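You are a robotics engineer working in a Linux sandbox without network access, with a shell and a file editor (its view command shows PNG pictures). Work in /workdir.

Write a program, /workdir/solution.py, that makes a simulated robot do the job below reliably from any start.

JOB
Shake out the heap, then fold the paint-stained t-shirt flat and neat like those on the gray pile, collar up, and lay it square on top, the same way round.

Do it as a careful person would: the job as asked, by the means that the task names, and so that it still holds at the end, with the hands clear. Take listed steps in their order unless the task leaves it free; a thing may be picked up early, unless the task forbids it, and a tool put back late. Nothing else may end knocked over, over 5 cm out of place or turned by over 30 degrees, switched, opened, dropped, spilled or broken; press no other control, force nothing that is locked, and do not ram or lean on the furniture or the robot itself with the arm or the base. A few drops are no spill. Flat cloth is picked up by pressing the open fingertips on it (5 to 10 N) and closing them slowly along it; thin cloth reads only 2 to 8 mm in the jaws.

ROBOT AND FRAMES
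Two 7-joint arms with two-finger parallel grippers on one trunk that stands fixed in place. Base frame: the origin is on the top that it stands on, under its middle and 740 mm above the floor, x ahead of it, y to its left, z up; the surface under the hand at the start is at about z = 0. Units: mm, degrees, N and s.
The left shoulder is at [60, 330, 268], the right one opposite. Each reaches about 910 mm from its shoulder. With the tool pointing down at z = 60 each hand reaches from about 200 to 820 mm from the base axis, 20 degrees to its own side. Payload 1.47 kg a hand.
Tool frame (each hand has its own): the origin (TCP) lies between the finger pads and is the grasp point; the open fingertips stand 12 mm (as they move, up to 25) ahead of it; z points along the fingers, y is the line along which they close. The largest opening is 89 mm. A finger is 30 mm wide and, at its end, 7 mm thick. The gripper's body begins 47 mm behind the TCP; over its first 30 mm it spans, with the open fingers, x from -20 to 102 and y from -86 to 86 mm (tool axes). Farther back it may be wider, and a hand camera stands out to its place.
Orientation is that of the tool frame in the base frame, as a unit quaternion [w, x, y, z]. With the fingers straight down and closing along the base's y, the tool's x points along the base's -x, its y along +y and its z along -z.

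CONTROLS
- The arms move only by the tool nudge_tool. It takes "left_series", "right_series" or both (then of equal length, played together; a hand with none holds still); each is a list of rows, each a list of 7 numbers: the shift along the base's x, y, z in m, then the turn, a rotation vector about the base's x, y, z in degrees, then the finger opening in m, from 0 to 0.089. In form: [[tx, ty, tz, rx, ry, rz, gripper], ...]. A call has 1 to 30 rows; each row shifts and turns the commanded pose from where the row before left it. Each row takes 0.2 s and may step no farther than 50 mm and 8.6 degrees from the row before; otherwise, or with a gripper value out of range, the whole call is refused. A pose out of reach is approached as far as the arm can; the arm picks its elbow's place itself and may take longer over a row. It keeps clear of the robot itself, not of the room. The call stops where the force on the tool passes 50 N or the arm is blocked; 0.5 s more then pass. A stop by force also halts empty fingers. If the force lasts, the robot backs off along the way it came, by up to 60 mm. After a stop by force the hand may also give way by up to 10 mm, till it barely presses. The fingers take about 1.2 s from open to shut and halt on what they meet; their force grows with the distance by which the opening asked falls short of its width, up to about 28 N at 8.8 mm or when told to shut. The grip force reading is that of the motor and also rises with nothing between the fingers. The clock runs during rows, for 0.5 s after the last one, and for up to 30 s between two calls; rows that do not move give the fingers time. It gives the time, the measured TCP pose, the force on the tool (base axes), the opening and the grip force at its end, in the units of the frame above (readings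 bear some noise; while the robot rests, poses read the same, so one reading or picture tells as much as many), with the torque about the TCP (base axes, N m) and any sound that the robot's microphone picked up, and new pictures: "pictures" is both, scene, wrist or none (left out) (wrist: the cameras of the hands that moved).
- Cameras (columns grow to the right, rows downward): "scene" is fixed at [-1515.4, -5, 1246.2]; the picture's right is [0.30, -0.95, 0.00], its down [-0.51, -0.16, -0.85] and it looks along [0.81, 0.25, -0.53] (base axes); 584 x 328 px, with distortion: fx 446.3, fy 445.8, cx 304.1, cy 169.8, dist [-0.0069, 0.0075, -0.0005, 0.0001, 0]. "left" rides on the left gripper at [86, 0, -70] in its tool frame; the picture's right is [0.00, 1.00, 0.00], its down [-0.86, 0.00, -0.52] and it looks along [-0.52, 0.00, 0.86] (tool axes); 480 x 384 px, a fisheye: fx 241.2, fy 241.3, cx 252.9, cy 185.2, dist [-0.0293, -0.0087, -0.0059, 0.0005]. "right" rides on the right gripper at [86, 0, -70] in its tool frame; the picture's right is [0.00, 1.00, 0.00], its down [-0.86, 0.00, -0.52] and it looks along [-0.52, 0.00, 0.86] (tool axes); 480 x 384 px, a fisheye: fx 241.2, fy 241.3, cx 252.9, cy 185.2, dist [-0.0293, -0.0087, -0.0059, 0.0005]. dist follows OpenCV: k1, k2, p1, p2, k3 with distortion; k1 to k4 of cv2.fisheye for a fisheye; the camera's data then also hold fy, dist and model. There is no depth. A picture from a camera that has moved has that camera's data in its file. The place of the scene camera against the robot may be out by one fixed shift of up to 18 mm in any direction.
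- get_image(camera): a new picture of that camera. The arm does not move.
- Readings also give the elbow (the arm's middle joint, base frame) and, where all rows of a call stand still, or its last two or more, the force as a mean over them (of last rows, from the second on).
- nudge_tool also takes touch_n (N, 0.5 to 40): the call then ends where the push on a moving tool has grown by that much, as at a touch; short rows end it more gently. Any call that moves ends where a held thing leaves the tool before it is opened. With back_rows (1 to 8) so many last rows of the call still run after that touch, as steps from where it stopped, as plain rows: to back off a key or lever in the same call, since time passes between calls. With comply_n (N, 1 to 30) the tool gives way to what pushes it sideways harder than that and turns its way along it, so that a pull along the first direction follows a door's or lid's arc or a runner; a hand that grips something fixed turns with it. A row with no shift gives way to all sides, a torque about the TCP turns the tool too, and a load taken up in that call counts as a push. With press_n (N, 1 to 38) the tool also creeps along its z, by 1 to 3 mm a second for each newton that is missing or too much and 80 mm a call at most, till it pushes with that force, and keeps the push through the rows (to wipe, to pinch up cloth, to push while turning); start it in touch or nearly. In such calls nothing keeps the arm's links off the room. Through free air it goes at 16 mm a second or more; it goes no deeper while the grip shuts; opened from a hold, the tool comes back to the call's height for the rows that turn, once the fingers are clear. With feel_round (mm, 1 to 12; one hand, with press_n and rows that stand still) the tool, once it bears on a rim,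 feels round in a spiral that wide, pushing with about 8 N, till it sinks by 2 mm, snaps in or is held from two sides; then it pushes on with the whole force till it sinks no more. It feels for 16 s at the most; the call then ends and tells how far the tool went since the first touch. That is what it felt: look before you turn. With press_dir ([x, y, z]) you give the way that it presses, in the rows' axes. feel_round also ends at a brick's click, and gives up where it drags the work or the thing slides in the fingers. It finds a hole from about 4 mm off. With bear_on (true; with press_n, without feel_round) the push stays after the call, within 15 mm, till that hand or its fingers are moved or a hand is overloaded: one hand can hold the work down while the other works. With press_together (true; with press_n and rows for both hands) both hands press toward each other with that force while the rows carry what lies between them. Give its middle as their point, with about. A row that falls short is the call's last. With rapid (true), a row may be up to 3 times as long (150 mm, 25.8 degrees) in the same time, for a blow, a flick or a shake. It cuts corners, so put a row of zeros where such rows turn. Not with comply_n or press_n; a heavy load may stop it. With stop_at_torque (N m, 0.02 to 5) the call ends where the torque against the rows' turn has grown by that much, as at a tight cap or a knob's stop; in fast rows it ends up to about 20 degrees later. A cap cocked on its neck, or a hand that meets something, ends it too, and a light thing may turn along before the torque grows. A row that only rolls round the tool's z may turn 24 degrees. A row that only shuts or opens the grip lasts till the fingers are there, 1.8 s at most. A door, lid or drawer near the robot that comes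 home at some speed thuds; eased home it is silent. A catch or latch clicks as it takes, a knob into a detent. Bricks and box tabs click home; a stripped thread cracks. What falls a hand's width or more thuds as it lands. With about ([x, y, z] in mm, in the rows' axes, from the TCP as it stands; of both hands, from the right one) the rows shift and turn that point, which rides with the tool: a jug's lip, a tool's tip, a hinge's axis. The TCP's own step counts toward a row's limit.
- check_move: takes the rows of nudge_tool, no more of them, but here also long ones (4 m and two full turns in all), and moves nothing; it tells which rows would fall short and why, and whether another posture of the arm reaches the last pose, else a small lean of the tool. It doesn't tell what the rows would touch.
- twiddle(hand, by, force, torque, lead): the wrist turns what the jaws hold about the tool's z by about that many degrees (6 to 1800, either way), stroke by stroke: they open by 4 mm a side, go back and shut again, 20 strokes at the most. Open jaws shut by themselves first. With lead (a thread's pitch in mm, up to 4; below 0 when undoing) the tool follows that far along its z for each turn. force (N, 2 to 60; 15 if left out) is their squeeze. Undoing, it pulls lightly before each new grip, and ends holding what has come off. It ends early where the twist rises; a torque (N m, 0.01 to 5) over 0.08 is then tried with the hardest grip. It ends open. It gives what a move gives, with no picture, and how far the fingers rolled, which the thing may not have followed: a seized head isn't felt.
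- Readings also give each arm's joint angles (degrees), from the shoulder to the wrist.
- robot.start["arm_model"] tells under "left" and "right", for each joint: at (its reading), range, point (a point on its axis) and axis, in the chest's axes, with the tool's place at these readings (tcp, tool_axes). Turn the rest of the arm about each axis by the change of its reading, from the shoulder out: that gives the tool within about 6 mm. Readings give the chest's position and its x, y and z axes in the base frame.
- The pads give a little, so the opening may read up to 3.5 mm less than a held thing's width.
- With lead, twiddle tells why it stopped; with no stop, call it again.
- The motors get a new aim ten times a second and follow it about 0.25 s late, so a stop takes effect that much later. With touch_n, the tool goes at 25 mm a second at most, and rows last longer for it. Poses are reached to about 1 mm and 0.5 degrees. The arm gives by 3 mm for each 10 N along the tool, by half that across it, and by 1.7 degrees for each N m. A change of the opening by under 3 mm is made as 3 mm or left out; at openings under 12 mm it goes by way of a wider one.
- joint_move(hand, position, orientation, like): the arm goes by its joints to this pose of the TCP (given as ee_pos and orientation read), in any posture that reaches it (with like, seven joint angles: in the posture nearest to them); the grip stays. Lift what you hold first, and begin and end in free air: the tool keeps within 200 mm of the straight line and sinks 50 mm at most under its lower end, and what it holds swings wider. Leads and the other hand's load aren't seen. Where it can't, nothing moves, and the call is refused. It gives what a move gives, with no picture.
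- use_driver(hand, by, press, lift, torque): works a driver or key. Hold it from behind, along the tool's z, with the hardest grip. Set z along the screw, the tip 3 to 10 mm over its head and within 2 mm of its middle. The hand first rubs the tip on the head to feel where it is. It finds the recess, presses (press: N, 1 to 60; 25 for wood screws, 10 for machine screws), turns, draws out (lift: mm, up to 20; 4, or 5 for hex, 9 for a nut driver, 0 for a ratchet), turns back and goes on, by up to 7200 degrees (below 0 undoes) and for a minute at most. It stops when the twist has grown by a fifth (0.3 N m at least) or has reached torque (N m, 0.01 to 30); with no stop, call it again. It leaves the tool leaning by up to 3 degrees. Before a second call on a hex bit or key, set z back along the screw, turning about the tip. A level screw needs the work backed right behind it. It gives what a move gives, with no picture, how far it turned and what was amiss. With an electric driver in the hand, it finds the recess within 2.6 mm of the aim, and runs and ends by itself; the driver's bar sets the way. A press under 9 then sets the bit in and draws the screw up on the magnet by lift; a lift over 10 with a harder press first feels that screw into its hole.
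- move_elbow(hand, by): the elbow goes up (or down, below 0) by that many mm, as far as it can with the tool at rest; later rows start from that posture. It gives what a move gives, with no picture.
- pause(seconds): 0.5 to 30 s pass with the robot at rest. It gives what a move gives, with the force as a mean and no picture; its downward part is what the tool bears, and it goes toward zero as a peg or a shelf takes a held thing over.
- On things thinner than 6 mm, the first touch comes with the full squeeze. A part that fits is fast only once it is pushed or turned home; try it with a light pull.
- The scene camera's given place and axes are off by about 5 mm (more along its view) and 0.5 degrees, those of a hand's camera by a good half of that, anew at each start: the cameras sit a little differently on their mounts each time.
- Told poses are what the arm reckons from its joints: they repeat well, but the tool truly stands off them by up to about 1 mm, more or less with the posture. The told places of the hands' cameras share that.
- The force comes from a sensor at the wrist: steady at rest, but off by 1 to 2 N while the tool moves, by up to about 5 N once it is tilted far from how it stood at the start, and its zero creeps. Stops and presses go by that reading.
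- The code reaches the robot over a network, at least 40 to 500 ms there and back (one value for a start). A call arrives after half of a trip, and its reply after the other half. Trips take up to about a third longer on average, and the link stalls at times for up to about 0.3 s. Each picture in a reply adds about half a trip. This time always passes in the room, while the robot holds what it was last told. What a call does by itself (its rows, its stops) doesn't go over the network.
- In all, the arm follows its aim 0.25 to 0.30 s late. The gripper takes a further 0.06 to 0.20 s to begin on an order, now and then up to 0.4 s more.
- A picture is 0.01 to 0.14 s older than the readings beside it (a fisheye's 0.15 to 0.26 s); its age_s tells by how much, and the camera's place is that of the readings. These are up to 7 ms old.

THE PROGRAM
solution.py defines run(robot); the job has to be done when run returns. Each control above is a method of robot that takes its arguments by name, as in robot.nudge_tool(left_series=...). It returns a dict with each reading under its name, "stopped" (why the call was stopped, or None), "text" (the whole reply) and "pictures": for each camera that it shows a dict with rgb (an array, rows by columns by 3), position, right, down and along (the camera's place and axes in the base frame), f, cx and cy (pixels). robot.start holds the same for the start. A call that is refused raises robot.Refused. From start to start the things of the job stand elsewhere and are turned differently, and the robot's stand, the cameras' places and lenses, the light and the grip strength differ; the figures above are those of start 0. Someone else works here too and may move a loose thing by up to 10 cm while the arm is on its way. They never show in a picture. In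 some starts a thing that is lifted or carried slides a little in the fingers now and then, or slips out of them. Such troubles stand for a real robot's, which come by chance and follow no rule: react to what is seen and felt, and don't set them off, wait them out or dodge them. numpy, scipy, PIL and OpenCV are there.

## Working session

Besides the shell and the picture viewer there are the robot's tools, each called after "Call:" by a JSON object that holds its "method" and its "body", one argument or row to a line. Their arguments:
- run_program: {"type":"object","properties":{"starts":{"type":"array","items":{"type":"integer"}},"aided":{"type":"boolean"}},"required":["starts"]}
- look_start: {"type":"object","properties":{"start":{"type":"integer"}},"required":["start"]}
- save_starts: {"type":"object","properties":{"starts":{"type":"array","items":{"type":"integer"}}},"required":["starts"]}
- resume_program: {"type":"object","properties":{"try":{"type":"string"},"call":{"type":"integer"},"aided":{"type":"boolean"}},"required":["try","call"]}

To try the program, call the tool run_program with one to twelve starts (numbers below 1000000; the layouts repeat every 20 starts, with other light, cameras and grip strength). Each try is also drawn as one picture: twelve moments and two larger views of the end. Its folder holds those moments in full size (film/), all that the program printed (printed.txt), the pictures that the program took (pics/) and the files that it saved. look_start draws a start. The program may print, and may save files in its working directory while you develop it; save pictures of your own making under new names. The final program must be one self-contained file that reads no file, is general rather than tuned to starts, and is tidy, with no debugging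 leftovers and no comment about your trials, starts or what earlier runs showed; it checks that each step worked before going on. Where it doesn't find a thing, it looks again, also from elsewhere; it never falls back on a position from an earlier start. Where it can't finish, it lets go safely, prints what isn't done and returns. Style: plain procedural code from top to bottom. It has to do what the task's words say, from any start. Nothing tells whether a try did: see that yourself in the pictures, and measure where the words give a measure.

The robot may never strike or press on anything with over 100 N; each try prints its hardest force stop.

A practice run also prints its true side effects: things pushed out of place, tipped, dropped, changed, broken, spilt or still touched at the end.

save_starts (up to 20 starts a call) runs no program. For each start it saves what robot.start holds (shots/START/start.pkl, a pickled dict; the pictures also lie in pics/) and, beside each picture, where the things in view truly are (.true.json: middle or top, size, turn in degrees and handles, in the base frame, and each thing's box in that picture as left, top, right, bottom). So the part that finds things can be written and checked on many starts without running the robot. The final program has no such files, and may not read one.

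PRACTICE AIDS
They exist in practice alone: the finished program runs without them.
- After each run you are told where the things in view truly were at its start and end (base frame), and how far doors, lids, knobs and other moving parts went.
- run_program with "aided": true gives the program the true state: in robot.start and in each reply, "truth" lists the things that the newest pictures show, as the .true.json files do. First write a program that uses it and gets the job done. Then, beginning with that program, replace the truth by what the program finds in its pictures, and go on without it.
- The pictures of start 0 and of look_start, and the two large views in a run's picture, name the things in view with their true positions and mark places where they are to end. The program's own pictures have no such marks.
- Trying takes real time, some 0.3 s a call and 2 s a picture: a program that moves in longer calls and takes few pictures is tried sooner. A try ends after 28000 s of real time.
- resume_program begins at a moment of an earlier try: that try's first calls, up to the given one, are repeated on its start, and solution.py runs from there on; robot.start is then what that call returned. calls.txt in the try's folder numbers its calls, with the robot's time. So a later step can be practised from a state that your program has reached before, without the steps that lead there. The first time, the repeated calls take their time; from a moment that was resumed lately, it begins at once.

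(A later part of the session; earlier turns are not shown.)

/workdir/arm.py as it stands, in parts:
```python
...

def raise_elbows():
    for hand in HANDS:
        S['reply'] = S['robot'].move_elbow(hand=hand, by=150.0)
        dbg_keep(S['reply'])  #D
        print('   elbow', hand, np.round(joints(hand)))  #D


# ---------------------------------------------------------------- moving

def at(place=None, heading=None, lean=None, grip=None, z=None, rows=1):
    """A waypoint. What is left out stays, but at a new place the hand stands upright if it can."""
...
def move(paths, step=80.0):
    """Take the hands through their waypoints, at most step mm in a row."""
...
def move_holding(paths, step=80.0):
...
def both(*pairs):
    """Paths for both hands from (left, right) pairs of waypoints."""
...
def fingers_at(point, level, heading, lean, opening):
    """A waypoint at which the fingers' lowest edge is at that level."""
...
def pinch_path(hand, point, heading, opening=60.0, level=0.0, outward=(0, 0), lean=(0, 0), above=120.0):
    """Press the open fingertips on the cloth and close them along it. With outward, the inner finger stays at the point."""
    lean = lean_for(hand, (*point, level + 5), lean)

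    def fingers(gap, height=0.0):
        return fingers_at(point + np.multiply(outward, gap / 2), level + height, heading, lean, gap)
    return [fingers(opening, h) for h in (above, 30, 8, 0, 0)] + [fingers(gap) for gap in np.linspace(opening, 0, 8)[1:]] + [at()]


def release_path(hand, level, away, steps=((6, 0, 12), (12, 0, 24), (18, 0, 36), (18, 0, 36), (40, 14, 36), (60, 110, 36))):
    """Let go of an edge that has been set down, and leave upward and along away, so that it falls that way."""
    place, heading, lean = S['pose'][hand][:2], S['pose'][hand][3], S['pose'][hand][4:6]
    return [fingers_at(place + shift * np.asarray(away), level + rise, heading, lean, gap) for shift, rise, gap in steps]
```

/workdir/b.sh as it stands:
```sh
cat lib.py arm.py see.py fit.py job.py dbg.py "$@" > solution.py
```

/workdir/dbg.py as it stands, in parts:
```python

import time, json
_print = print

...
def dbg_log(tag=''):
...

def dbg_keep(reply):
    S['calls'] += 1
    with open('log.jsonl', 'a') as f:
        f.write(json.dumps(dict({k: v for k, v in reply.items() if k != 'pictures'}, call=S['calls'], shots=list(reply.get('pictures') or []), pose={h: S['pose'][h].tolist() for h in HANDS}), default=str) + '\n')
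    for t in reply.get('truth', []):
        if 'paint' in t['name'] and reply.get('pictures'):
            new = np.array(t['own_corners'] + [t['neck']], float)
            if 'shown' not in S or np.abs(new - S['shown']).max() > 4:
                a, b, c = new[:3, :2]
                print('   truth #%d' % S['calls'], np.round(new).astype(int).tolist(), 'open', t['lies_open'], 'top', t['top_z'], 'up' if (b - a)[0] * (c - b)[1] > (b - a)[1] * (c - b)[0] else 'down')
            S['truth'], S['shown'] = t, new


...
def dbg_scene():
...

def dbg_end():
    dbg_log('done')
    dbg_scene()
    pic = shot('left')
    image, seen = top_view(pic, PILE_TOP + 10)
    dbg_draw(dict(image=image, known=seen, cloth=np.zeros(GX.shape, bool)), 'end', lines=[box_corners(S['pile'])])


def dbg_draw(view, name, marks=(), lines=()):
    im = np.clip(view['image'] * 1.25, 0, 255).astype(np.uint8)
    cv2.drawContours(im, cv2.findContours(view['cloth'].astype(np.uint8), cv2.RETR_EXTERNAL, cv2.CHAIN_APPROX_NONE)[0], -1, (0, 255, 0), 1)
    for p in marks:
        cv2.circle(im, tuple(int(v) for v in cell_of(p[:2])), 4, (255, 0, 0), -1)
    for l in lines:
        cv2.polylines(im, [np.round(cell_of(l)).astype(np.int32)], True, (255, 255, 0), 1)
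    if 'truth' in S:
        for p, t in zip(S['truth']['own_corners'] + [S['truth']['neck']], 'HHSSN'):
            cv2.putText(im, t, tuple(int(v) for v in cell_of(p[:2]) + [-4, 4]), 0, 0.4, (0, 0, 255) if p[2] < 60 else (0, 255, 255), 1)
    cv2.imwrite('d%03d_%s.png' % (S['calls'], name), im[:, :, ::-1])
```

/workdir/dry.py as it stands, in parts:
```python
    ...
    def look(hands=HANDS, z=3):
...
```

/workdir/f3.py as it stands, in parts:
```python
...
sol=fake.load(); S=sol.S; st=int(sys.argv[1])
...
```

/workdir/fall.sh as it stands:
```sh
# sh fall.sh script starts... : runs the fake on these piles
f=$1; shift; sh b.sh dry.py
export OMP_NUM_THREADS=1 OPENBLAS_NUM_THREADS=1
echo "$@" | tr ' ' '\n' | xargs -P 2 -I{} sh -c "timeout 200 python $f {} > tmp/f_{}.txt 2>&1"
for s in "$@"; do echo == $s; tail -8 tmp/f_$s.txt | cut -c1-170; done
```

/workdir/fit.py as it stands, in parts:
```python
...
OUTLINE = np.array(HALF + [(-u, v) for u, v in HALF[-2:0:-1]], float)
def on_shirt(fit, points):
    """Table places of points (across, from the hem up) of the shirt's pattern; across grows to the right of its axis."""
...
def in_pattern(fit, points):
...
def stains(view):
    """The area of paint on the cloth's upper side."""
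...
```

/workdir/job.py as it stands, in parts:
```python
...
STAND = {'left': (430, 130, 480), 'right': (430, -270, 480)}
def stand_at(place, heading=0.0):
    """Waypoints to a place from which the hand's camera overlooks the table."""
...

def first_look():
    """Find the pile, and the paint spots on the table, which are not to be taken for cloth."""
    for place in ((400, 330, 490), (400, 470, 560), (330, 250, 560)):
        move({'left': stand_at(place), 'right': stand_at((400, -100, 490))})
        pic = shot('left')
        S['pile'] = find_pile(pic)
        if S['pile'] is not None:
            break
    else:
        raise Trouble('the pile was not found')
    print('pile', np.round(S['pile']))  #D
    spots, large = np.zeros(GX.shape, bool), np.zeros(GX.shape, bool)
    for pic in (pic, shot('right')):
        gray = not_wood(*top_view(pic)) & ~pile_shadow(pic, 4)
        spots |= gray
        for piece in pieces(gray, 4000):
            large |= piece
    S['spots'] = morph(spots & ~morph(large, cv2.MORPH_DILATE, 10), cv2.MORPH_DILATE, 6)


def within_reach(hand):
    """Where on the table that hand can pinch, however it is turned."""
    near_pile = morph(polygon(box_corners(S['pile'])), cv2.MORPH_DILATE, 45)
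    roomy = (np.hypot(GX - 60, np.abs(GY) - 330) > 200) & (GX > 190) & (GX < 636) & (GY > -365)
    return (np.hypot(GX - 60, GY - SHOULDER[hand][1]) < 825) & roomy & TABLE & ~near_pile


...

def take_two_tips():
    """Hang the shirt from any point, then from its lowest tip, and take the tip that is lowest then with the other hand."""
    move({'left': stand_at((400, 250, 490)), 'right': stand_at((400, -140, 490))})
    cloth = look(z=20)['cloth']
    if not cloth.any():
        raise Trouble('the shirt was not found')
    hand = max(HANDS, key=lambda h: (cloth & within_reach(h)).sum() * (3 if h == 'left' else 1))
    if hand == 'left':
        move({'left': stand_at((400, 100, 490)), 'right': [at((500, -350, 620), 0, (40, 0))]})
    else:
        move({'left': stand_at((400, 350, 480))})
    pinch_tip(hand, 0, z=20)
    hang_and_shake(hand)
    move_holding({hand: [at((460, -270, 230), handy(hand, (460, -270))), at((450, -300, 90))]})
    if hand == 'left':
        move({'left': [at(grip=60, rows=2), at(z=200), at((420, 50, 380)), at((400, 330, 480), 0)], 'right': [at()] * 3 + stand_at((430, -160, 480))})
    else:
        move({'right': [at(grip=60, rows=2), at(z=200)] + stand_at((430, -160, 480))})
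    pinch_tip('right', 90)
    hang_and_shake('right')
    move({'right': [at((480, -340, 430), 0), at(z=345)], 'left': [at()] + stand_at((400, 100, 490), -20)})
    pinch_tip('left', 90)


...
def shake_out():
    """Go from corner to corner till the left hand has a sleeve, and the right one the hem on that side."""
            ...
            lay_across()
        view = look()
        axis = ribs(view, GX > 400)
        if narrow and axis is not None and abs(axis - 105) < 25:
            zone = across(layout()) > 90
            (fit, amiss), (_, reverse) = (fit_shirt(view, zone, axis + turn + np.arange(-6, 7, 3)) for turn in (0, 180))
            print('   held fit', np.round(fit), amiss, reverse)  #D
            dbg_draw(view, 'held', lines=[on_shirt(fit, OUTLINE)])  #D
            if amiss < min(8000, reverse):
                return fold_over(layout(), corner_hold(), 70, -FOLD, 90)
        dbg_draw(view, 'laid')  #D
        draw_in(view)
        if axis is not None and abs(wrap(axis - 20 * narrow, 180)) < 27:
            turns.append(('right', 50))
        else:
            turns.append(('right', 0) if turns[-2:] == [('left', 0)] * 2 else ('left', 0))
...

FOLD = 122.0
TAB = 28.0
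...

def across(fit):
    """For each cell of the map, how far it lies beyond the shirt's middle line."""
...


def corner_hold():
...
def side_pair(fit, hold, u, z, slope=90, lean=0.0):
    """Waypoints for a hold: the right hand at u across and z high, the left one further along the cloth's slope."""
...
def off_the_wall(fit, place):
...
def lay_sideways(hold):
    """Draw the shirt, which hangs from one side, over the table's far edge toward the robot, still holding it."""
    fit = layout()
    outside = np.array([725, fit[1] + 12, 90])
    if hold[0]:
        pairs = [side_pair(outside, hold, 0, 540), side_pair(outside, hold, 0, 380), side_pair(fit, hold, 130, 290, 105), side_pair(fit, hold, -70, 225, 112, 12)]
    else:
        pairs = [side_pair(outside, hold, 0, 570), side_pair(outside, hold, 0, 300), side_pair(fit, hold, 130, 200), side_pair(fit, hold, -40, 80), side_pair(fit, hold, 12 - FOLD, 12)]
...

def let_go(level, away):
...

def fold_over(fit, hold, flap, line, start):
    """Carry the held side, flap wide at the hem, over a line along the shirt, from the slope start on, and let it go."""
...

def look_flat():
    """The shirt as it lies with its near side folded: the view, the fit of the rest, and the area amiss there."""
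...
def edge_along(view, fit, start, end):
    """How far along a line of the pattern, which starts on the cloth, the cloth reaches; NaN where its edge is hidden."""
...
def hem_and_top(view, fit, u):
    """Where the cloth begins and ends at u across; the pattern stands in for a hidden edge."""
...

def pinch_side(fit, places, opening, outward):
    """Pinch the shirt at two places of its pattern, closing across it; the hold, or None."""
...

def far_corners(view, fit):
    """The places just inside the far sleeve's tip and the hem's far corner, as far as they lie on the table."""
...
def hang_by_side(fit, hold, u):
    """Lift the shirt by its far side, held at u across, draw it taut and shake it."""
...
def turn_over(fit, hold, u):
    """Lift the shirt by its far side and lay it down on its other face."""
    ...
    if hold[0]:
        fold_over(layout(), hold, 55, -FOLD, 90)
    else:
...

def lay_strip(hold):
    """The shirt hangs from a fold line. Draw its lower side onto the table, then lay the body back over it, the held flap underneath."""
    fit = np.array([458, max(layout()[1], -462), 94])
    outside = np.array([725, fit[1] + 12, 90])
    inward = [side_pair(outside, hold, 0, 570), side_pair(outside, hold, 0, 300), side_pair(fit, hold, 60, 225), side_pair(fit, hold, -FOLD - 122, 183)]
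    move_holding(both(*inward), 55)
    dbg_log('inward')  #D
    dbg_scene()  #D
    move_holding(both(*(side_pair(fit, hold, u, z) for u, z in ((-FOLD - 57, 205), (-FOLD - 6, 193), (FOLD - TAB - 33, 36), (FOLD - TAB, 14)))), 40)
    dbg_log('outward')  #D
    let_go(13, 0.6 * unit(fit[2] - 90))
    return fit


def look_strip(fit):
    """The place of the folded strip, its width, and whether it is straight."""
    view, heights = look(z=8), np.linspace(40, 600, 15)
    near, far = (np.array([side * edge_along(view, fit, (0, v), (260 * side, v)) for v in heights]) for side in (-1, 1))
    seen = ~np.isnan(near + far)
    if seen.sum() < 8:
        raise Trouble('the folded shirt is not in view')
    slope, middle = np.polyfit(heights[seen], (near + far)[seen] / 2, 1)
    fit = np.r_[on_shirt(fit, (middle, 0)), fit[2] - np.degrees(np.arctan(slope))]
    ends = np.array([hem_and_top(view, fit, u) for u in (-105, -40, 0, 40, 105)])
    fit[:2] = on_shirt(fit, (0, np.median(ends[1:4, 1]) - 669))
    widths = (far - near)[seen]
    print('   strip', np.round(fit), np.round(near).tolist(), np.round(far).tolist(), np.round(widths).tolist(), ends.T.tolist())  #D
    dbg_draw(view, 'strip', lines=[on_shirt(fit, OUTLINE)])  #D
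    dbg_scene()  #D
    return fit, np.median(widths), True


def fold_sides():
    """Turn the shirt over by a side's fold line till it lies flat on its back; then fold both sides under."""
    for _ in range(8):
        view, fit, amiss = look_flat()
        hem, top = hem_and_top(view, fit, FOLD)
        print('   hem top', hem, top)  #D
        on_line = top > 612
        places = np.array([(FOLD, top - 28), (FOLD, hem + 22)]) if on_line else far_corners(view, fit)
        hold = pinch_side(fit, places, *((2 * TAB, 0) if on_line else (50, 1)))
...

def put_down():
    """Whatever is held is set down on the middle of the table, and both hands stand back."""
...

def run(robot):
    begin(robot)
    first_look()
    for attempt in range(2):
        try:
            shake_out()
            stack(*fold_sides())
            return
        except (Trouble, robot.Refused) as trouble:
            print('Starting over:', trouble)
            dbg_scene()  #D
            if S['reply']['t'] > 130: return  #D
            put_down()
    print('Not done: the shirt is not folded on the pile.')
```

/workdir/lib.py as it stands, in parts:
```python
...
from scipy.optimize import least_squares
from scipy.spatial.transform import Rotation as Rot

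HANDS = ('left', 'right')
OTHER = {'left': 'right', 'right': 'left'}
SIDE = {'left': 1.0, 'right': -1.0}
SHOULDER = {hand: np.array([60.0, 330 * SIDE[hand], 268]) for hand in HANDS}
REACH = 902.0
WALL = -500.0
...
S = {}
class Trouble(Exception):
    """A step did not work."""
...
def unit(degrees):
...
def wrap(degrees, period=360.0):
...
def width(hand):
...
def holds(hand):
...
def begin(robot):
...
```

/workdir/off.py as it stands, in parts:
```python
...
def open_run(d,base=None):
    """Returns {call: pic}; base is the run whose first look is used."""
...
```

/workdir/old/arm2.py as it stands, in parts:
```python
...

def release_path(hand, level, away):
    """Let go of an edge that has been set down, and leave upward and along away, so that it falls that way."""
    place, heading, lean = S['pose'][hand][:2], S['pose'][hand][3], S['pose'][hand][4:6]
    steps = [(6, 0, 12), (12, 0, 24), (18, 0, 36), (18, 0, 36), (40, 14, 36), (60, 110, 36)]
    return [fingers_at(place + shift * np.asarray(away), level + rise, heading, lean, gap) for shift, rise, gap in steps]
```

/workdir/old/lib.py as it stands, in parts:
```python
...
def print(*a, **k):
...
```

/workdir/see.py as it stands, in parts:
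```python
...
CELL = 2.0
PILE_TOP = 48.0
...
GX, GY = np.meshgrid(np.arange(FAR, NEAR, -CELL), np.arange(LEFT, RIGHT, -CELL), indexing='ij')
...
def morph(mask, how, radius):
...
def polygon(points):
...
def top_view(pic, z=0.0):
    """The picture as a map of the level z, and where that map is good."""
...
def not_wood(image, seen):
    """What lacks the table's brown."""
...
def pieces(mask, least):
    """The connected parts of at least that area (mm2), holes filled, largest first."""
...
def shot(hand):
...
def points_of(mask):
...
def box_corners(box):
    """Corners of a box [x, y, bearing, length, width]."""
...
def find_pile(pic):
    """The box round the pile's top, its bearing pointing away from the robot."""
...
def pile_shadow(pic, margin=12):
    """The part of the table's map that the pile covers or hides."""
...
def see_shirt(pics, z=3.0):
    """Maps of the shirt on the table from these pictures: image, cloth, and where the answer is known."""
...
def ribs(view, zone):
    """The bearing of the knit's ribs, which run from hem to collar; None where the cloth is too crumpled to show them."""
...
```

View /workdir/v/m.png

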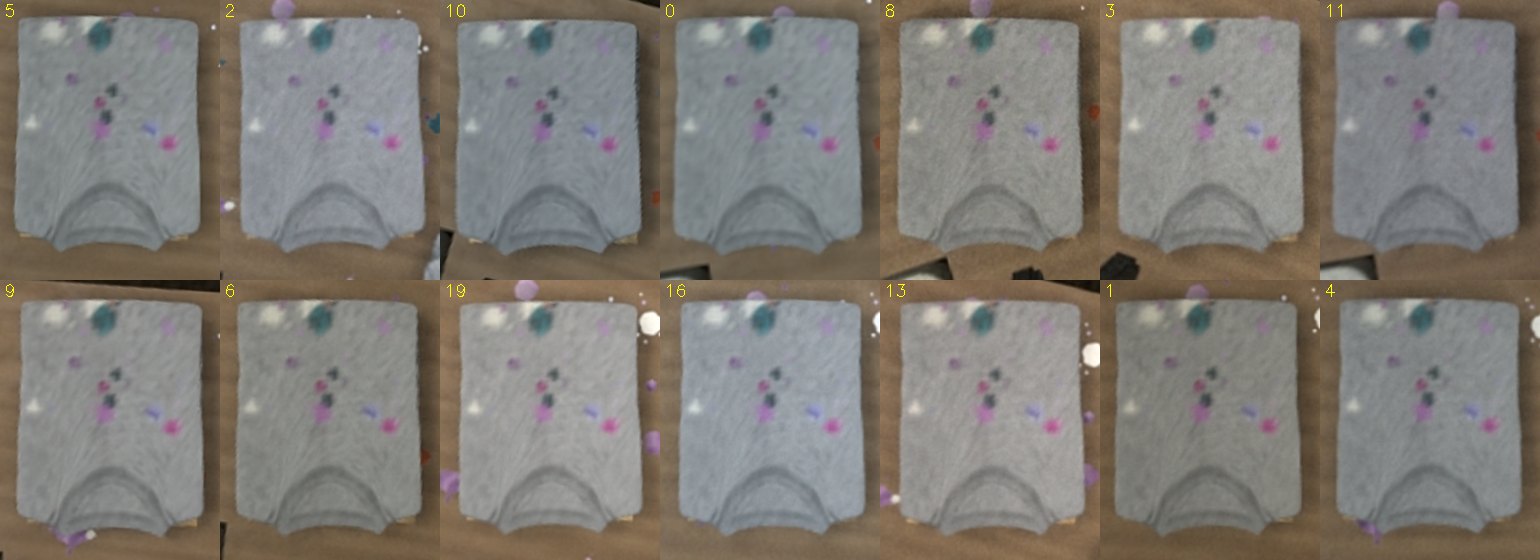

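```bash
cd /workdir && python - <<'E'
s=open('job.py').read()

a=s.index("def first_look():"); b=s.index("def within_reach(hand):")
s=s[:a]+'''def first_look():
    """Find the pile, and the paint spots on the table, which are not to be taken for cloth."""
    for place in ((400, 330, 490), (400, 470, 560), (330, 250, 560)):
        move({'left': stand_at(place), 'right': stand_at((400, -100, 490))})
        pic = shot('left')
        pile = find_pile(pic)
        if pile is not None:
            break
    else:
        raise Trouble('the pile was not found')
    S['pile'] = pile
    print('pile', np.round(S['pile']))  #D
    spots, large = np.zeros(GX.shape, bool), np.zeros(GX.shape, bool)
    for pic in (pic, shot('right')):
        gray = not_wood(*top_view(pic)) & ~pile_shadow(pic, 4)
        spots |= gray
        for piece in pieces(gray, 4000):
            large |= piece
    S['spots'] = morph(spots & ~morph(large, cv2.MORPH_DILATE, 10), cv2.MORPH_DILATE, 6)


'''+s[b:]

s=s.replace("""            if amiss < min(8000, reverse):
                return fold_over(layout(), corner_hold(), 70, -FOLD, 90)""","""            if amiss < min(8000, reverse) and np.linalg.norm(fit[:2] - layout()[:2]) < 180:
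                return fold_over(corner_hold(), 70)""")

a=s.index("FOLD = 122.0"); b=s.index("def across(fit):")
s=s[:a]+'''FOLD = 118.0
TAB = 28.0


def layout(spare=0.0):
    """Where the shirt is folded: between the wall and the pile, the collar toward the pile; spare is more room at the wall."""
    far, near = box_corners(S['pile'])[1:3]
    y = np.clip(np.interp(355, [near[0], far[0]], [near[1], far[1]]) - 720, -470, -430)
    return np.array([np.interp(y, [-470, -440], [378, 412]), y + spare, np.interp(y, [-470, -440], [97, 101])])


'''+s[b:]

s=s.replace('''    fit = layout()
    outside = np.array([725, fit[1] + 12, 90])
    if hold[0]:
        pairs = [side_pair(outside, hold, 0, 540), side_pair(outside, hold, 0, 380), side_pair(fit, hold, 130, 290, 105), side_pair(fit, hold, -70, 225, 112, 12)]
''','''    fit = layout(25 if hold[0] else 0)
    outside = np.array([725, fit[1] + 12, 90])
    if hold[0]:
        pairs = [side_pair(outside, hold, 0, 540), side_pair(outside, hold, 0, 380), side_pair(fit, hold, 130, 290, 105), side_pair(fit, hold, -70, 225, 112, 12)]
''')

a=s.index("def fold_over("); b=s.index("def look_flat():")
s=s[:a]+'''def fold_over(hold, flap):
    """Lay the held corners, with a flap that wide at the hem, back onto the shirt, and let them go."""
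    fit, pairs = layout(25), []
    for angle in (90, 120, 150, 180):
        share = angle / 180
        u, z = -136 - flap * unit(angle)[0] - 16 * share, 0.85 * flap * unit(angle)[1] + 8 + 10 * share
        pairs.append(side_pair(fit, hold, u, z, 180 - angle, -30 * share ** 2))
    move_holding(both(*pairs), 40)
    dbg_log('folded')  #D
    let_go(11, unit(fit[2] - 90))


'''+s[b:]
s=s.replace("fold_over(layout(), hold, 55, -FOLD, 90)","fold_over(hold, 55)")

a=s.index("def pinch_side("); b=s.index("def far_corners(")
s=s[:a]+'''def pinch_side(fit, places, opening=2 * TAB, outward=0):
    """Pinch the shirt at two places of its pattern, closing across it; the hold, or None."""
    places[1, 1] += max(0, -462 - on_shirt(fit, places[1])[1])
    paths = {}
    for hand, point, turn in zip(HANDS, on_shirt(fit, places), (-180, 0)):
        if point[0] + (1 + outward) * opening / 2 > 672:
            raise Trouble('the shirt lies too far out')
        paths[hand] = pinch_path(hand, point, fit[2] + turn, opening, -1.5, outward * unit(fit[2] - 90), off_the_wall(fit, point) / 2)
    move(paths)
    dbg_log('side')  #D
    if all(map(holds, HANDS)):
        return [places[0, 0] - places[1, 0], places[0, 1], places[1, 1], -180, 0]
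    let_go(3, np.zeros(2))
    return None


'''+s[b:]

a=s.index("def lay_strip("); b=s.index("def put_down():")
s=s[:a]+'''def lay_strip(hold):
    """The shirt hangs from a fold line. Draw its lower side onto the table, then lay the body back over it, the held flap underneath."""
    fit = np.array([458, max(layout()[1], -462), 94])
    outside = np.array([725, fit[1] + 12, 90])
    move_holding(both(side_pair(outside, hold, 0, 570), side_pair(outside, hold, 0, 300), side_pair(fit, hold, 60, 228), side_pair(fit, hold, -242, 186)), 55)
    dbg_log('inward')  #D
    move_holding(both(*(side_pair(fit, hold, u, z) for u, z in ((-176, 208), (-125, 196), (66, 36), (100, 14)))), 40)
    dbg_log('outward')  #D
    S['thin'] = (width('left') + width('right')) / 2
    let_go(13, 0.6 * unit(fit[2] - 90))
    return fit


def look_strip(fit):
    """The place of the folded strip, its width, and whether it is straight and face up."""
    view, heights = look(z=8), np.linspace(40, 600, 15)
    near, far = (np.array([side * edge_along(view, fit, (0, v), (260 * side, v)) for v in heights]) for side in (-1, 1))
    seen = ~np.isnan(near + far)
    dbg_draw(view, 'strip', lines=[on_shirt(fit, OUTLINE)])  #D
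    if seen.sum() < 8:
        raise Trouble('the folded shirt is not in view')
    slope, _, _, _ = theilslopes((near + far)[seen] / 2, heights[seen])
    fit = np.r_[on_shirt(fit, (np.median((near + far)[seen] / 2 - slope * heights[seen]), 0)), fit[2] - np.degrees(np.arctan(slope))]
    hems, tops = np.array([hem_and_top(view, fit, u) for u in (-40, -20, 0, 20, 40)]).T
    fit[:2] = on_shirt(fit, (0, np.clip(np.median(tops) - 669, -20, 20)))
    widths = (far - near)[seen]
    breadth = np.median(widths)
    print('   strip', np.round(fit), np.round(near).tolist(), np.round(far).tolist(), breadth, hems.tolist(), tops.tolist(), stains(view))  #D
    even = np.sort(np.abs(widths - breadth))[-3] < 14 and widths.max() < breadth + 25
    return fit, breadth, even and abs(breadth - 252) < 17 and abs(np.median(tops) - 672) < 25 and np.median(hems) > -40 and stains(view) > 350


def fold_sides():
    """Turn the shirt over by a side's fold line till it lies flat on its back; then fold both sides under."""
    for turn in range(8):
        view, fit, amiss = look_flat()
        hem, top = hem_and_top(view, fit, FOLD)
        print('   hem top', hem, top)  #D
        on_line = top > 620
        places = np.array([(FOLD, top - 28), (FOLD, hem + 22)]) if on_line else far_corners(view, fit)
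        hold = pinch_side(fit, places) if on_line else pinch_side(fit, places, 50, 1)
        if hold and on_line and stains(view) > 350 and amiss < 2000 + 1000 * turn and hold[2] < 40:
            hang_by_side(fit, hold, FOLD)
            fit, breadth, straight = look_strip(lay_strip(hold))
            if straight:
                return fit, breadth
            places = np.array([(breadth / 2 - 24, 622), (breadth / 2 - 24, 28)])
            hold = pinch_side(fit, places)
        if hold:
            turn_over(fit, hold, places[1, 0])
    raise Trouble('the sides do not fold straight')


# ---------------------------------------------------------------- stacking

WAIST = 318.0


def over_pile():
    return stand_at((S['pile'][0] - 50, S['pile'][1], 490))


def pinch_waist(fit, half):
    """Pinch the strip at its waist, half that far to either side, so that each hand has the flap beneath as well."""
    hands = HANDS
    for attempt in range(3):
        paths = {hand: pinch_path(hand, on_shirt(fit, (SIDE[hand] * half, WAIST)), fit[2] - 90, 66 + 6 * attempt, -3.5 - attempt, above=150) for hand in hands}
        move({hand: path[2:] if attempt else path for hand, path in paths.items()})
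        dbg_log('waist')  #D
        hands = [hand for hand in HANDS if width(hand) < S['thin'] + 1.8]
        if not hands:
            return


def lay_on_pile(fit, half):
    """Lift the strip by its waist, which folds it in half, and draw it onto the pile, the collar trailing on top."""
    pile, end, short = S['pile'], S['pile'][3] / 2 - 44, 0.0

    def pair(middle, axis, z):
        return tuple(at((*middle + SIDE[hand] * half * unit(axis + 90), z), axis + 90) for hand in HANDS)

    def on_pile(along, z):
        return pair(pile[:2] + along * unit(pile[2]) + (3 + 0.6 * short) * unit(pile[2] - 90), pile[2], z + PILE_TOP)
    while np.linalg.norm(on_pile(end - short, 24)[1][0][:3] - SHOULDER['right']) > REACH:
        short += 2
    print('   short', short)  #D
    middle = on_shirt(fit, (0, WAIST))
    move_holding(both(pair(middle, fit[2] - 180, 370), pair(middle + [0, 90], -45, 425)), 45)
    move_holding(both(pair(np.array([380.0, 200]), pile[2] - 10, 425), on_pile(end - 327, 370), (at(rows=4), at())), 45)
    dbg_log('hanging')  #D
    dbg_scene()  #D
    move_holding(both(on_pile(end - 322, 280), on_pile(end - 212, 170), on_pile(end - max(85, short + 25), 62), on_pile(end - short, 24)), 33)
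    dbg_log('down')  #D
    away = 0.5 * unit(pile[2])
    if short:
        move({'right': release_path('right', PILE_TOP + 20, away)})
        move({'left': [at(S['pose']['left'][:2] + short * (unit(pile[2]) + 0.6 * unit(pile[2] + 90)))]}, 15)
    move({hand: release_path(hand, PILE_TOP + 20, away) for hand in HANDS if S['pose'][hand][6] == 0})
    move({'left': [at((*pile[:2] + [0, 60], 300))] + over_pile(), 'right': [at((480, 170, 300))] + stand_at((430, -130, 480))})


def lies_square(before, after):
    """Whether the pile now has smooth cloth on top, in line with it, and nothing reaches far over its edges."""
    pile, (image, seen) = S['pile'], top_view(after, PILE_TOP + 10)
    new = not_wood(image, seen) & ~morph(not_wood(*top_view(before, PILE_TOP + 10)), cv2.MORPH_DILATE, 4)
    offsets = np.abs(in_pattern(pile[:3], points_of(morph(new, cv2.MORPH_OPEN, 4))))
    over = offsets[offsets.max(1) < 400].max(0, initial=0) - pile[:2:-1] / 2
    axis = ribs(dict(image=image, cloth=polygon(box_corners(pile))), seen)
    print('   over', over, 'axis', axis, pile[2])  #D
    dbg_draw(dict(image=image, known=seen, cloth=new), 'end', lines=[box_corners(pile)])  #D
    return over.max() < 20 and axis is not None and abs(wrap(axis - pile[2], 180)) < 9


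def stack(fit, breadth):
    """Look for the pile anew and lay the strip on it, folded in half; whether it then lies square."""
    move({'left': over_pile()})
    before = shot('left')
    pile = find_pile(before)
    if pile is not None:
        S['pile'] = pile
    move({'left': stand_at(STAND['left'])})
    pinch_waist(fit, breadth / 2 - 32)
    lay_on_pile(fit, breadth / 2 - 32)
    dbg_log('done')  #D
    dbg_scene()  #D
    return lies_square(before, shot('left'))


def take_off_pile():
    for attempt in range(3):
        move({'left': pinch_path('left', S['pile'][:2] - 40 * attempt * unit(S['pile'][2]), S['pile'][2], level=PILE_TOP + 6 - 2 * attempt, above=150)})
        dbg_log('off pile')  #D
        if holds('left'):
            return


'''+s[b:]

a=s.index("def run(robot):")
s=s[:a]+'''def run(robot):
    begin(robot)
    for attempts_left in range(4, -1, -1):
        try:
            first_look()
            shake_out()
            if stack(*fold_sides()):
                return
            print('The shirt does not lie square on the pile.')
            if not attempts_left:
                break
            take_off_pile()
        except (Trouble, robot.Refused) as trouble:
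            print('A step failed:', trouble)
            dbg_scene()  #D
        put_down()
    print('Not done: the shirt is not folded neatly on the pile.')
'''
open('job.py','w').write(s)

s=open('arm.py').read()
s=s.replace("np.linspace(opening, 0, 8)[1:]] + [at()]","np.linspace(opening, 0, 8)[1:]] + [at(rows=3)]")
a=s.index("def release_path(")
s=s[:a]+'''def release_path(hand, level, away):
    """Let go of an edge that has been set down, and leave upward and along away, so that it falls that way."""
    place, heading, lean = S['pose'][hand][:2], S['pose'][hand][3], S['pose'][hand][4:6]
    steps = (6, 0, 12), (12, 0, 24), (18, 0, 36), (18, 0, 36), (40, 14, 36), (60, 110, 36)
    return [fingers_at(place + shift * np.asarray(away), level + rise, heading, lean, gap) for shift, rise, gap in steps]


'''
open('arm.py','w').write(s)
s=open('lib.py').read()
s=s.replace("REACH = 902.0","REACH = 914.0").replace("from scipy.spatial.transform import Rotation as Rot\n","from scipy.spatial.transform import Rotation as Rot\nfrom scipy.stats import theilslopes\n")
a=s.index("def raise_elbows():"); b=s.index("# ---------------------------------------------------------------- moving") if "- moving" in s else len(s)
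s=s[:a]+s[b:]
open('lib.py','w').write(s)
E
grep -n "raise_elbows" *.py; cat dry.py; tail -5 lib.py; head -5 arm.py
```

```text
arm.py:84:def raise_elbows():
solution.py:193:def raise_elbows():


def dry_setup(script, pile=None, lifted=0):
    """Scripted perception, for runs without cloth."""
    global width, look, holds, ribs, fit_shirt, stains, dbg_draw, dbg_scene, dbg_end, pinch_path, find_pile, shot, tip_of
    real_tip, real_pinch = tip_of, pinch_path
    it = {k: iter(v) for k, v in script.items()}
    def look(hands=HANDS, z=3):
        fit = layout() - [26, 0, 0] if z != 8 else np.array([458, max(layout()[1], -462), 94])
        cloth = polygon(on_shirt(fit, [(-136, 0), (136, 0), (136, 645), (74, 682), (-74, 682), (-136, 645)]))
        return dict(cloth=cloth, known=TABLE, image=np.zeros(GX.shape + (3,), np.float32))
    def tip_of(hand, cloth, direction, inset):
        p = np.array(next(it['tips']), float)
        return real_tip(hand, polygon([p, p - 150 * unit(direction + 35), p - 150 * unit(direction - 35)]), direction, inset)
    holds = lambda hand: True
    real_width = width
    width = lambda hand: max(3.5, real_width(hand))
    ribs = lambda view, zone: next(it['ribs'])
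    fit_shirt = lambda view, zone, angles: (layout() - [26, 0, 0], 0 if abs(angles[0] - 100) < 60 else 9000)
    faces = iter([0] * 2 + [900] * 99)
    stains = lambda view: next(faces)
    dbg_draw = dbg_scene = lambda *a, **k: None
    dbg_end = lambda: dbg_log('done')
    def pinch_path(hand, point, heading, opening=60.0, level=0.0, *a, **k):
        return real_pinch(hand, point, heading, opening, level + (lifted if np.hypot(point[0] - 230, point[1] - 40) < 200 else 0), *a, **k)
    if pile is not None:
        find_pile, shot = (lambda pic: np.array(pile, float)), (lambda hand: None)
        S['pile'] = np.array(pile, float)


        S['pose'][hand] = np.array([0, 0, 0, heading, 0, 0, 0 if width(hand) < 20 else width(hand)], float)
        take_readings(hand)
    dbg_begin(robot)  #D


# ---------------------------------------------------------------- keeping the elbows off the wall and the mast

def cross(a, b):
    return a[..., [1, 2, 0]] * b[..., [2, 0, 1]] - a[..., [2, 0, 1]] * b[..., [1, 2, 0]]
Traceback (most recent call last):
  File "<stdin>", line 264, in <module>
ValueError: substring not found
```

```bash
cd /workdir && python - <<'E'
s=open('lib.py').read()
s=s.replace("REACH = 902.0","REACH = 914.0").replace("from scipy.spatial.transform import Rotation as Rot\n","from scipy.spatial.transform import Rotation as Rot\nfrom scipy.stats import theilslopes\n")
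open('lib.py','w').write(s)
s=open('arm.py').read()
a=s.index("def raise_elbows():"); b=s.index("# ---------------------------------------------------------------- moving")
open('arm.py','w').write(s[:a]+s[b:])
s=open('job.py').read()
s=s.replace('''        pile = find_pile(pic)
        if pile is not None:
            break
    else:
        raise Trouble('the pile was not found')
    S['pile'] = pile
''','''        pile = find_pile(pic)
        if pile is not None:
            S['pile'] = pile
            break
    if 'pile' not in S:
        raise Trouble('the pile was not found')
''')
s=s.replace('''def take_two_tips():
    """Hang the shirt from any point, then from its lowest tip, and take the tip that is lowest then with the other hand."""
    move({'left': stand_at((400, 250, 490)), 'right': stand_at((400, -140, 490))})
    cloth = look(z=20)['cloth']
    if not cloth.any():
        raise Trouble('the shirt was not found')
    hand = max(''','''def find_shirt():
    """The map of the shirt on the table. If it shows from nowhere, the shirt has been left on the pile."""
    for left, right in (((400, 250, 490), (400, -140, 490)), ((340, 120, 560), (450, -280, 520))):
        move({'left': stand_at(left), 'right': stand_at(right)})
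        cloth = look(z=20)['cloth']
        if cloth.sum() * CELL ** 2 > 12000:
            return cloth
    if 'thin' in S:
        take_off_pile()
    raise Trouble('the shirt was not found')


def take_two_tips():
    """Hang the shirt from any point, then from its lowest tip, and take the tip that is lowest then with the other hand."""
    cloth = find_shirt()
    hand = max(''')
s=s.replace("slope, _, _, _ = theilslopes((near + far)[seen] / 2, heights[seen])\n    fit = np.r_[on_shirt(fit, (np.median((near + far)[seen] / 2 - slope * heights[seen]), 0)), fit[2]","slope, middle = theilslopes((near + far)[seen] / 2, heights[seen], method='joint')[:2]\n    fit = np.r_[on_shirt(fit, (middle, 0)), fit[2]")
open('job.py','w').write(s)
s=open('dry.py').read()
s=s.replace("[(-136, 0), (136, 0), (136, 645), (74, 682), (-74, 682), (-136, 645)]","[(-126, 0), (126, 0), (126, 650), (74, 682), (0, 667), (-74, 682), (-126, 650)]")
s=s.replace("find_pile, shot, tip_of","find_pile, shot, tip_of, lies_square").replace("    holds = lambda hand: True\n","    holds = lambda hand: True\n    lies_square = lambda a, b: True\n").replace("width = lambda hand: max(3.5, real_width(hand))","width = lambda hand: max(3.5 + 3 * ('thin' in S), real_width(hand))")
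open('dry.py','w').write(s)
s=open('dbg.py').read()
a=s.index("def dbg_end():"); b=s.index("def dbg_draw(")
s=s[:a]+s[b:]
s=s.replace("def dbg_keep(reply):\n","class Enough(Exception):\n    pass\n\n\ndef dbg_keep(reply):\n    if time.time() - S['t0'] > WALL_CAP:\n        raise Enough()\n")
s=s.replace("import time, json\n","import time, json, traceback\nWALL_CAP = 5700\n")
s+='''

job_run = run


def run(robot):
    try:
        job_run(robot)
    except Enough:
        print('TIME CAP')
    except Exception:
        print(traceback.format_exc())
    _print(open('out.txt').read()[-300:])
'''
open('dbg.py','w').write(s)
E
cat >> f3.py <<'E'
sol.holds=lambda h:h=='left'; sol.take_off_pile(); sol.put_down(); sol.move({'left': sol.stand_at((400, 330, 490)), 'right': sol.stand_at((400, -100, 490))})
E
sed -i 's/tail -8/tail -14/' fall.sh; sh fall.sh f3.py 2 3 5 6 7 8 9 10 11 13 15 17 18 19| grep -v swivel; cat f2.py
```

```text
== 2
t=24.9 rows=16 l [428, 130, 492] miss=0 v=11 r [428, -270, 492] miss=0 v=14 (5, 5) arms=215 wall=6 mast=135 base=103 cramp=235 j7=75   <<<<
   short 0.0
== 3
   short 12.0
== 5
   short 0.0
== 6
   short 0.0
== 7
   short 14.0
== 8
   short 0.0
== 9
   short 2.0
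== 10
   short 48.0
== 11
   short 0.0
== 13
t=26.4 rows=16 l [428, 130, 492] miss=0 v=11 r [428, -270, 492] miss=0 v=14 (5, 5) arms=215 wall=6 mast=135 base=103 cramp=235 j7=78   <<<<
   short 0.0
== 15
   short 16.0
== 17
   short 0.0
== 18
   short 0.0
== 19
t=26.4 rows=16 l [428, 130, 492] miss=0 v=12 r [428, -270, 492] miss=0 v=14 (5, 5) arms=215 wall=6 mast=135 base=103 cramp=235 j7=74   <<<<
   short 0.0
import fake, numpy as np, sys, json
sol=fake.load(); S=sol.S; st=int(sys.argv[1])
F=fake.Fake(sol,st)
T=json.load(open('shots/%d/pics/000_scene.true.json'%st))['things']; t=max((t for t in T if 'folded' in t['name']),key=lambda t:t['centre'][2])
sol.begin(F)
sol.dry_setup(dict(tips=[(360,60),(440,-70),(440,-100),(590,-230),(620,180)],ribs=[45,0,102]+[102]*9,stains=[900,0]),[*t['centre'][:2],t['yaw']-90,366,286])
sol.move({'left': sol.stand_at((400,330,490)), 'right': sol.stand_at((400, -100, 490))})
F.say=True if len(sys.argv)>2 else 2
tauts=iter([650,600,500]); sp=sol.spread_and_shake
def sp2(): F.taut=next(tauts); sp()
sol.spread_and_shake=sp2
sol.shake_out(); F.taut=560; fit=sol.fold_sides()
sol.stack(*fit)
print('T',F.t)
```

```bash
cd /workdir && sh b.sh && cat > t13.py <<'E'
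from off import *
import sys
sol.dbg_draw=lambda *a,**k:None
for d in sys.argv[1:]:
    pics=open_run(d,base='runs/014_start5'); P=list(pics.values())
    lefts=[p for p in P if p['hand']=='left' and p['position'][1]>300]
    S['pile']=sol.find_pile(lefts[-2]); print(d,np.round(S['pile']), sol.lies_square(lefts[-2],lefts[-1]), sol.lies_square(lefts[-2],lefts[-2]))
    c=int(sorted(glob.glob(d+'/d*strip.png'))[-1].split('/')[-1][1:4]); g=[p for k,p in pics.items() if k in (c-1,c)]
    sol.look=lambda z:sol.see_shirt(g,z); print(sol.look_strip(np.array([458,-430,94.])))
E
python t13.py runs/019_start5 runs/020_start5 runs/021_start5 runs/022_start5 2>&1 | cut -c1-400; sh fall.sh f2.py 2 8 10 | grep -v swivel
```

```text
pile [439. 467.   4. 353. 283.]
   ribs 7 241
   over [42.94298013 20.3448505 ] axis 7.0 3.691382636779423
   ribs 149 14
   over [-140.321169   -176.43960436] axis None 3.691382636779423
runs/019_start5 [440. 466.   4. 353. 281.] False False
   strip [ 454. -420.   94.] [-142.0, -143.0, -142.0, -144.0, -145.0, -144.0, -145.0, -147.0, -148.0, -145.0, -142.0, -141.0, -143.0, -144.0, -141.0] [140.0, 120.0, 141.0, 142.0, 141.0, 138.0, 138.0, 137.0, 144.0, 145.0, 144.0, 144.0, 143.0, 142.0, 139.0] 285.0 [8.0, 11.0, 12.0, 12.0, 13.0] [679.0, 677.0, 678.0, 681.0, 686.0] 2652.0
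(array([ 454.41885883, -420.22610893,   93.731428  ]), np.float64(285.0), np.False_)
pile [439. 467.   4. 353. 283.]
   ribs 6 150
   over [42.29916859  9.01353213] axis 6.0 3.6913874296609777
   ribs 149 15
   over [-140.80401153 -175.50605839] axis None 3.6913874296609777
runs/020_start5 [439. 466.   4. 351. 282.] False False
   strip [ 463. -422.   94.] [-124.0, -127.0, -130.0, -132.0, -131.0, -132.0, -133.0, -135.0, -136.0, -133.0, -132.0, -131.0, -131.0, -142.0, -129.0] [142.0, 124.0, 143.0, 144.0, 143.0, 142.0, 140.0, 139.0, 146.0, 145.0, 144.0, 144.0, 145.0, 142.0, 141.0] 274.0 [6.0, 8.0, 9.0, 10.0, 12.0] [677.0, 675.0, 676.0, 678.0, 685.0] 2700.0
(array([ 463.42733251, -421.60094876,   94.        ]), np.float64(274.0), np.False_)
pile [439. 467.   4. 353. 283.]
   ribs 9 158
   over [21.56807985 10.36555336] axis 9.0 3.6913819987473744
   ribs 152 12
   over [-140.77183905 -176.43963482] axis None 3.6913819987473744
runs/021_start5 [440. 466.   4. 353. 282.] False False
   strip [ 463. -421.   94.] [-124.0, -127.0, -130.0, -132.0, -133.0, -132.0, -133.0, -137.0, -136.0, -133.0, -132.0, -131.0, -133.0, -140.0, -129.0] [142.0, 124.0, 143.0, 144.0, 143.0, 140.0, 138.0, 139.0, 146.0, 147.0, 146.0, 144.0, 145.0, 142.0, 141.0] 276.0 [8.0, 11.0, 13.0, 14.0, 14.0] [677.0, 677.0, 678.0, 678.0, 685.0] 2688.0
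(array([ 463.35757604, -420.60338471,   94.        ]), np.float64(276.0), np.False_)
pile [439. 467.   4. 353. 283.]
   ribs 4 205
   over [11.13808923 16.35313061] axis 4.0 3.691382636779423
   ribs 149 13
   over [-140.54651975 -176.43960436] axis None 3.691382636779423
runs/022_start5 [440. 466.   4. 353. 281.] True False
   strip [ 450. -423.   93.] [-128.0, -129.0, -130.0, -128.0, -129.0, -130.0, -129.0, -130.0, -130.0, -129.0, -126.0, -127.0, -125.0, -124.0, -121.0] [120.0, nan, 119.0, 120.0, 119.0, 118.0, 116.0, 119.0, 120.0, 121.0, 119.0, 120.0, 121.0, 122.0, 123.0] 248.0 [2.0, 3.0, 4.0, 5.0, 4.0] [677.0, 675.0, 674.0, 677.0, 682.0] 2820.0
(array([ 449.88315825, -422.54846906,   93.41404087]), np.float64(248.0), np.True_)
== 2
   flat fit [ 352. -470.   97.] 0 stains 900 layout [ 378. -470.   97.]
   hem top 1.0 655.0
   -- side
   -- gap 603 pull 2.6
   -- inward
   -- outward
   strip [ 458. -458.   94.] [-126.0, -127.0, -126.0, -128.0, -127.0, -126.0, -127.0, -126.0, -128.0, -127.0, -128.0, -127.0, -127.0, -128.0, -127.0] [128.0, 126.0, 127.0
   -- waist
   short 0.0
   -- hanging
   -- down
   -- done
T 181.90000000000006
== 8
   flat fit [ 386. -430.  101.] 0 stains 900 layout [ 412. -430.  101.]
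   hem top -1.0 656.0
   -- side
   -- gap 606 pull 2.6
   -- inward
   -- outward
   strip [ 458. -426.   94.] [-126.0, -127.0, -126.0, -128.0, -127.0, -126.0, -127.0, -126.0, -128.0, -127.0, -128.0, -127.0, -127.0, -128.0, -127.0] [128.0, 126.0, 127.0
   -- waist
   short 0.0
   -- hanging
   -- down
   -- done
T 184.80000000000007
== 10
   hem top -1.0 656.0
   -- side
   -- gap 606 pull 2.6
   -- inward
   -- outward
   strip [ 458. -426.   94.] [-126.0, -127.0, -126.0, -128.0, -127.0, -126.0, -127.0, -126.0, -128.0, -127.0, -128.0, -127.0, -127.0, -128.0, -127.0] [128.0, 126.0, 127.0
   -- waist
   short 46.0
   -- hanging
   -- down
   -- done
T 189.9000000000001
```

```bash
cd /workdir && sed -i 's/    return over.max() < 20 and axis/    return (over < [19, 27]).all() and axis/' job.py && sh b.sh && python -c "import solution"
```

```text
(no output)
```

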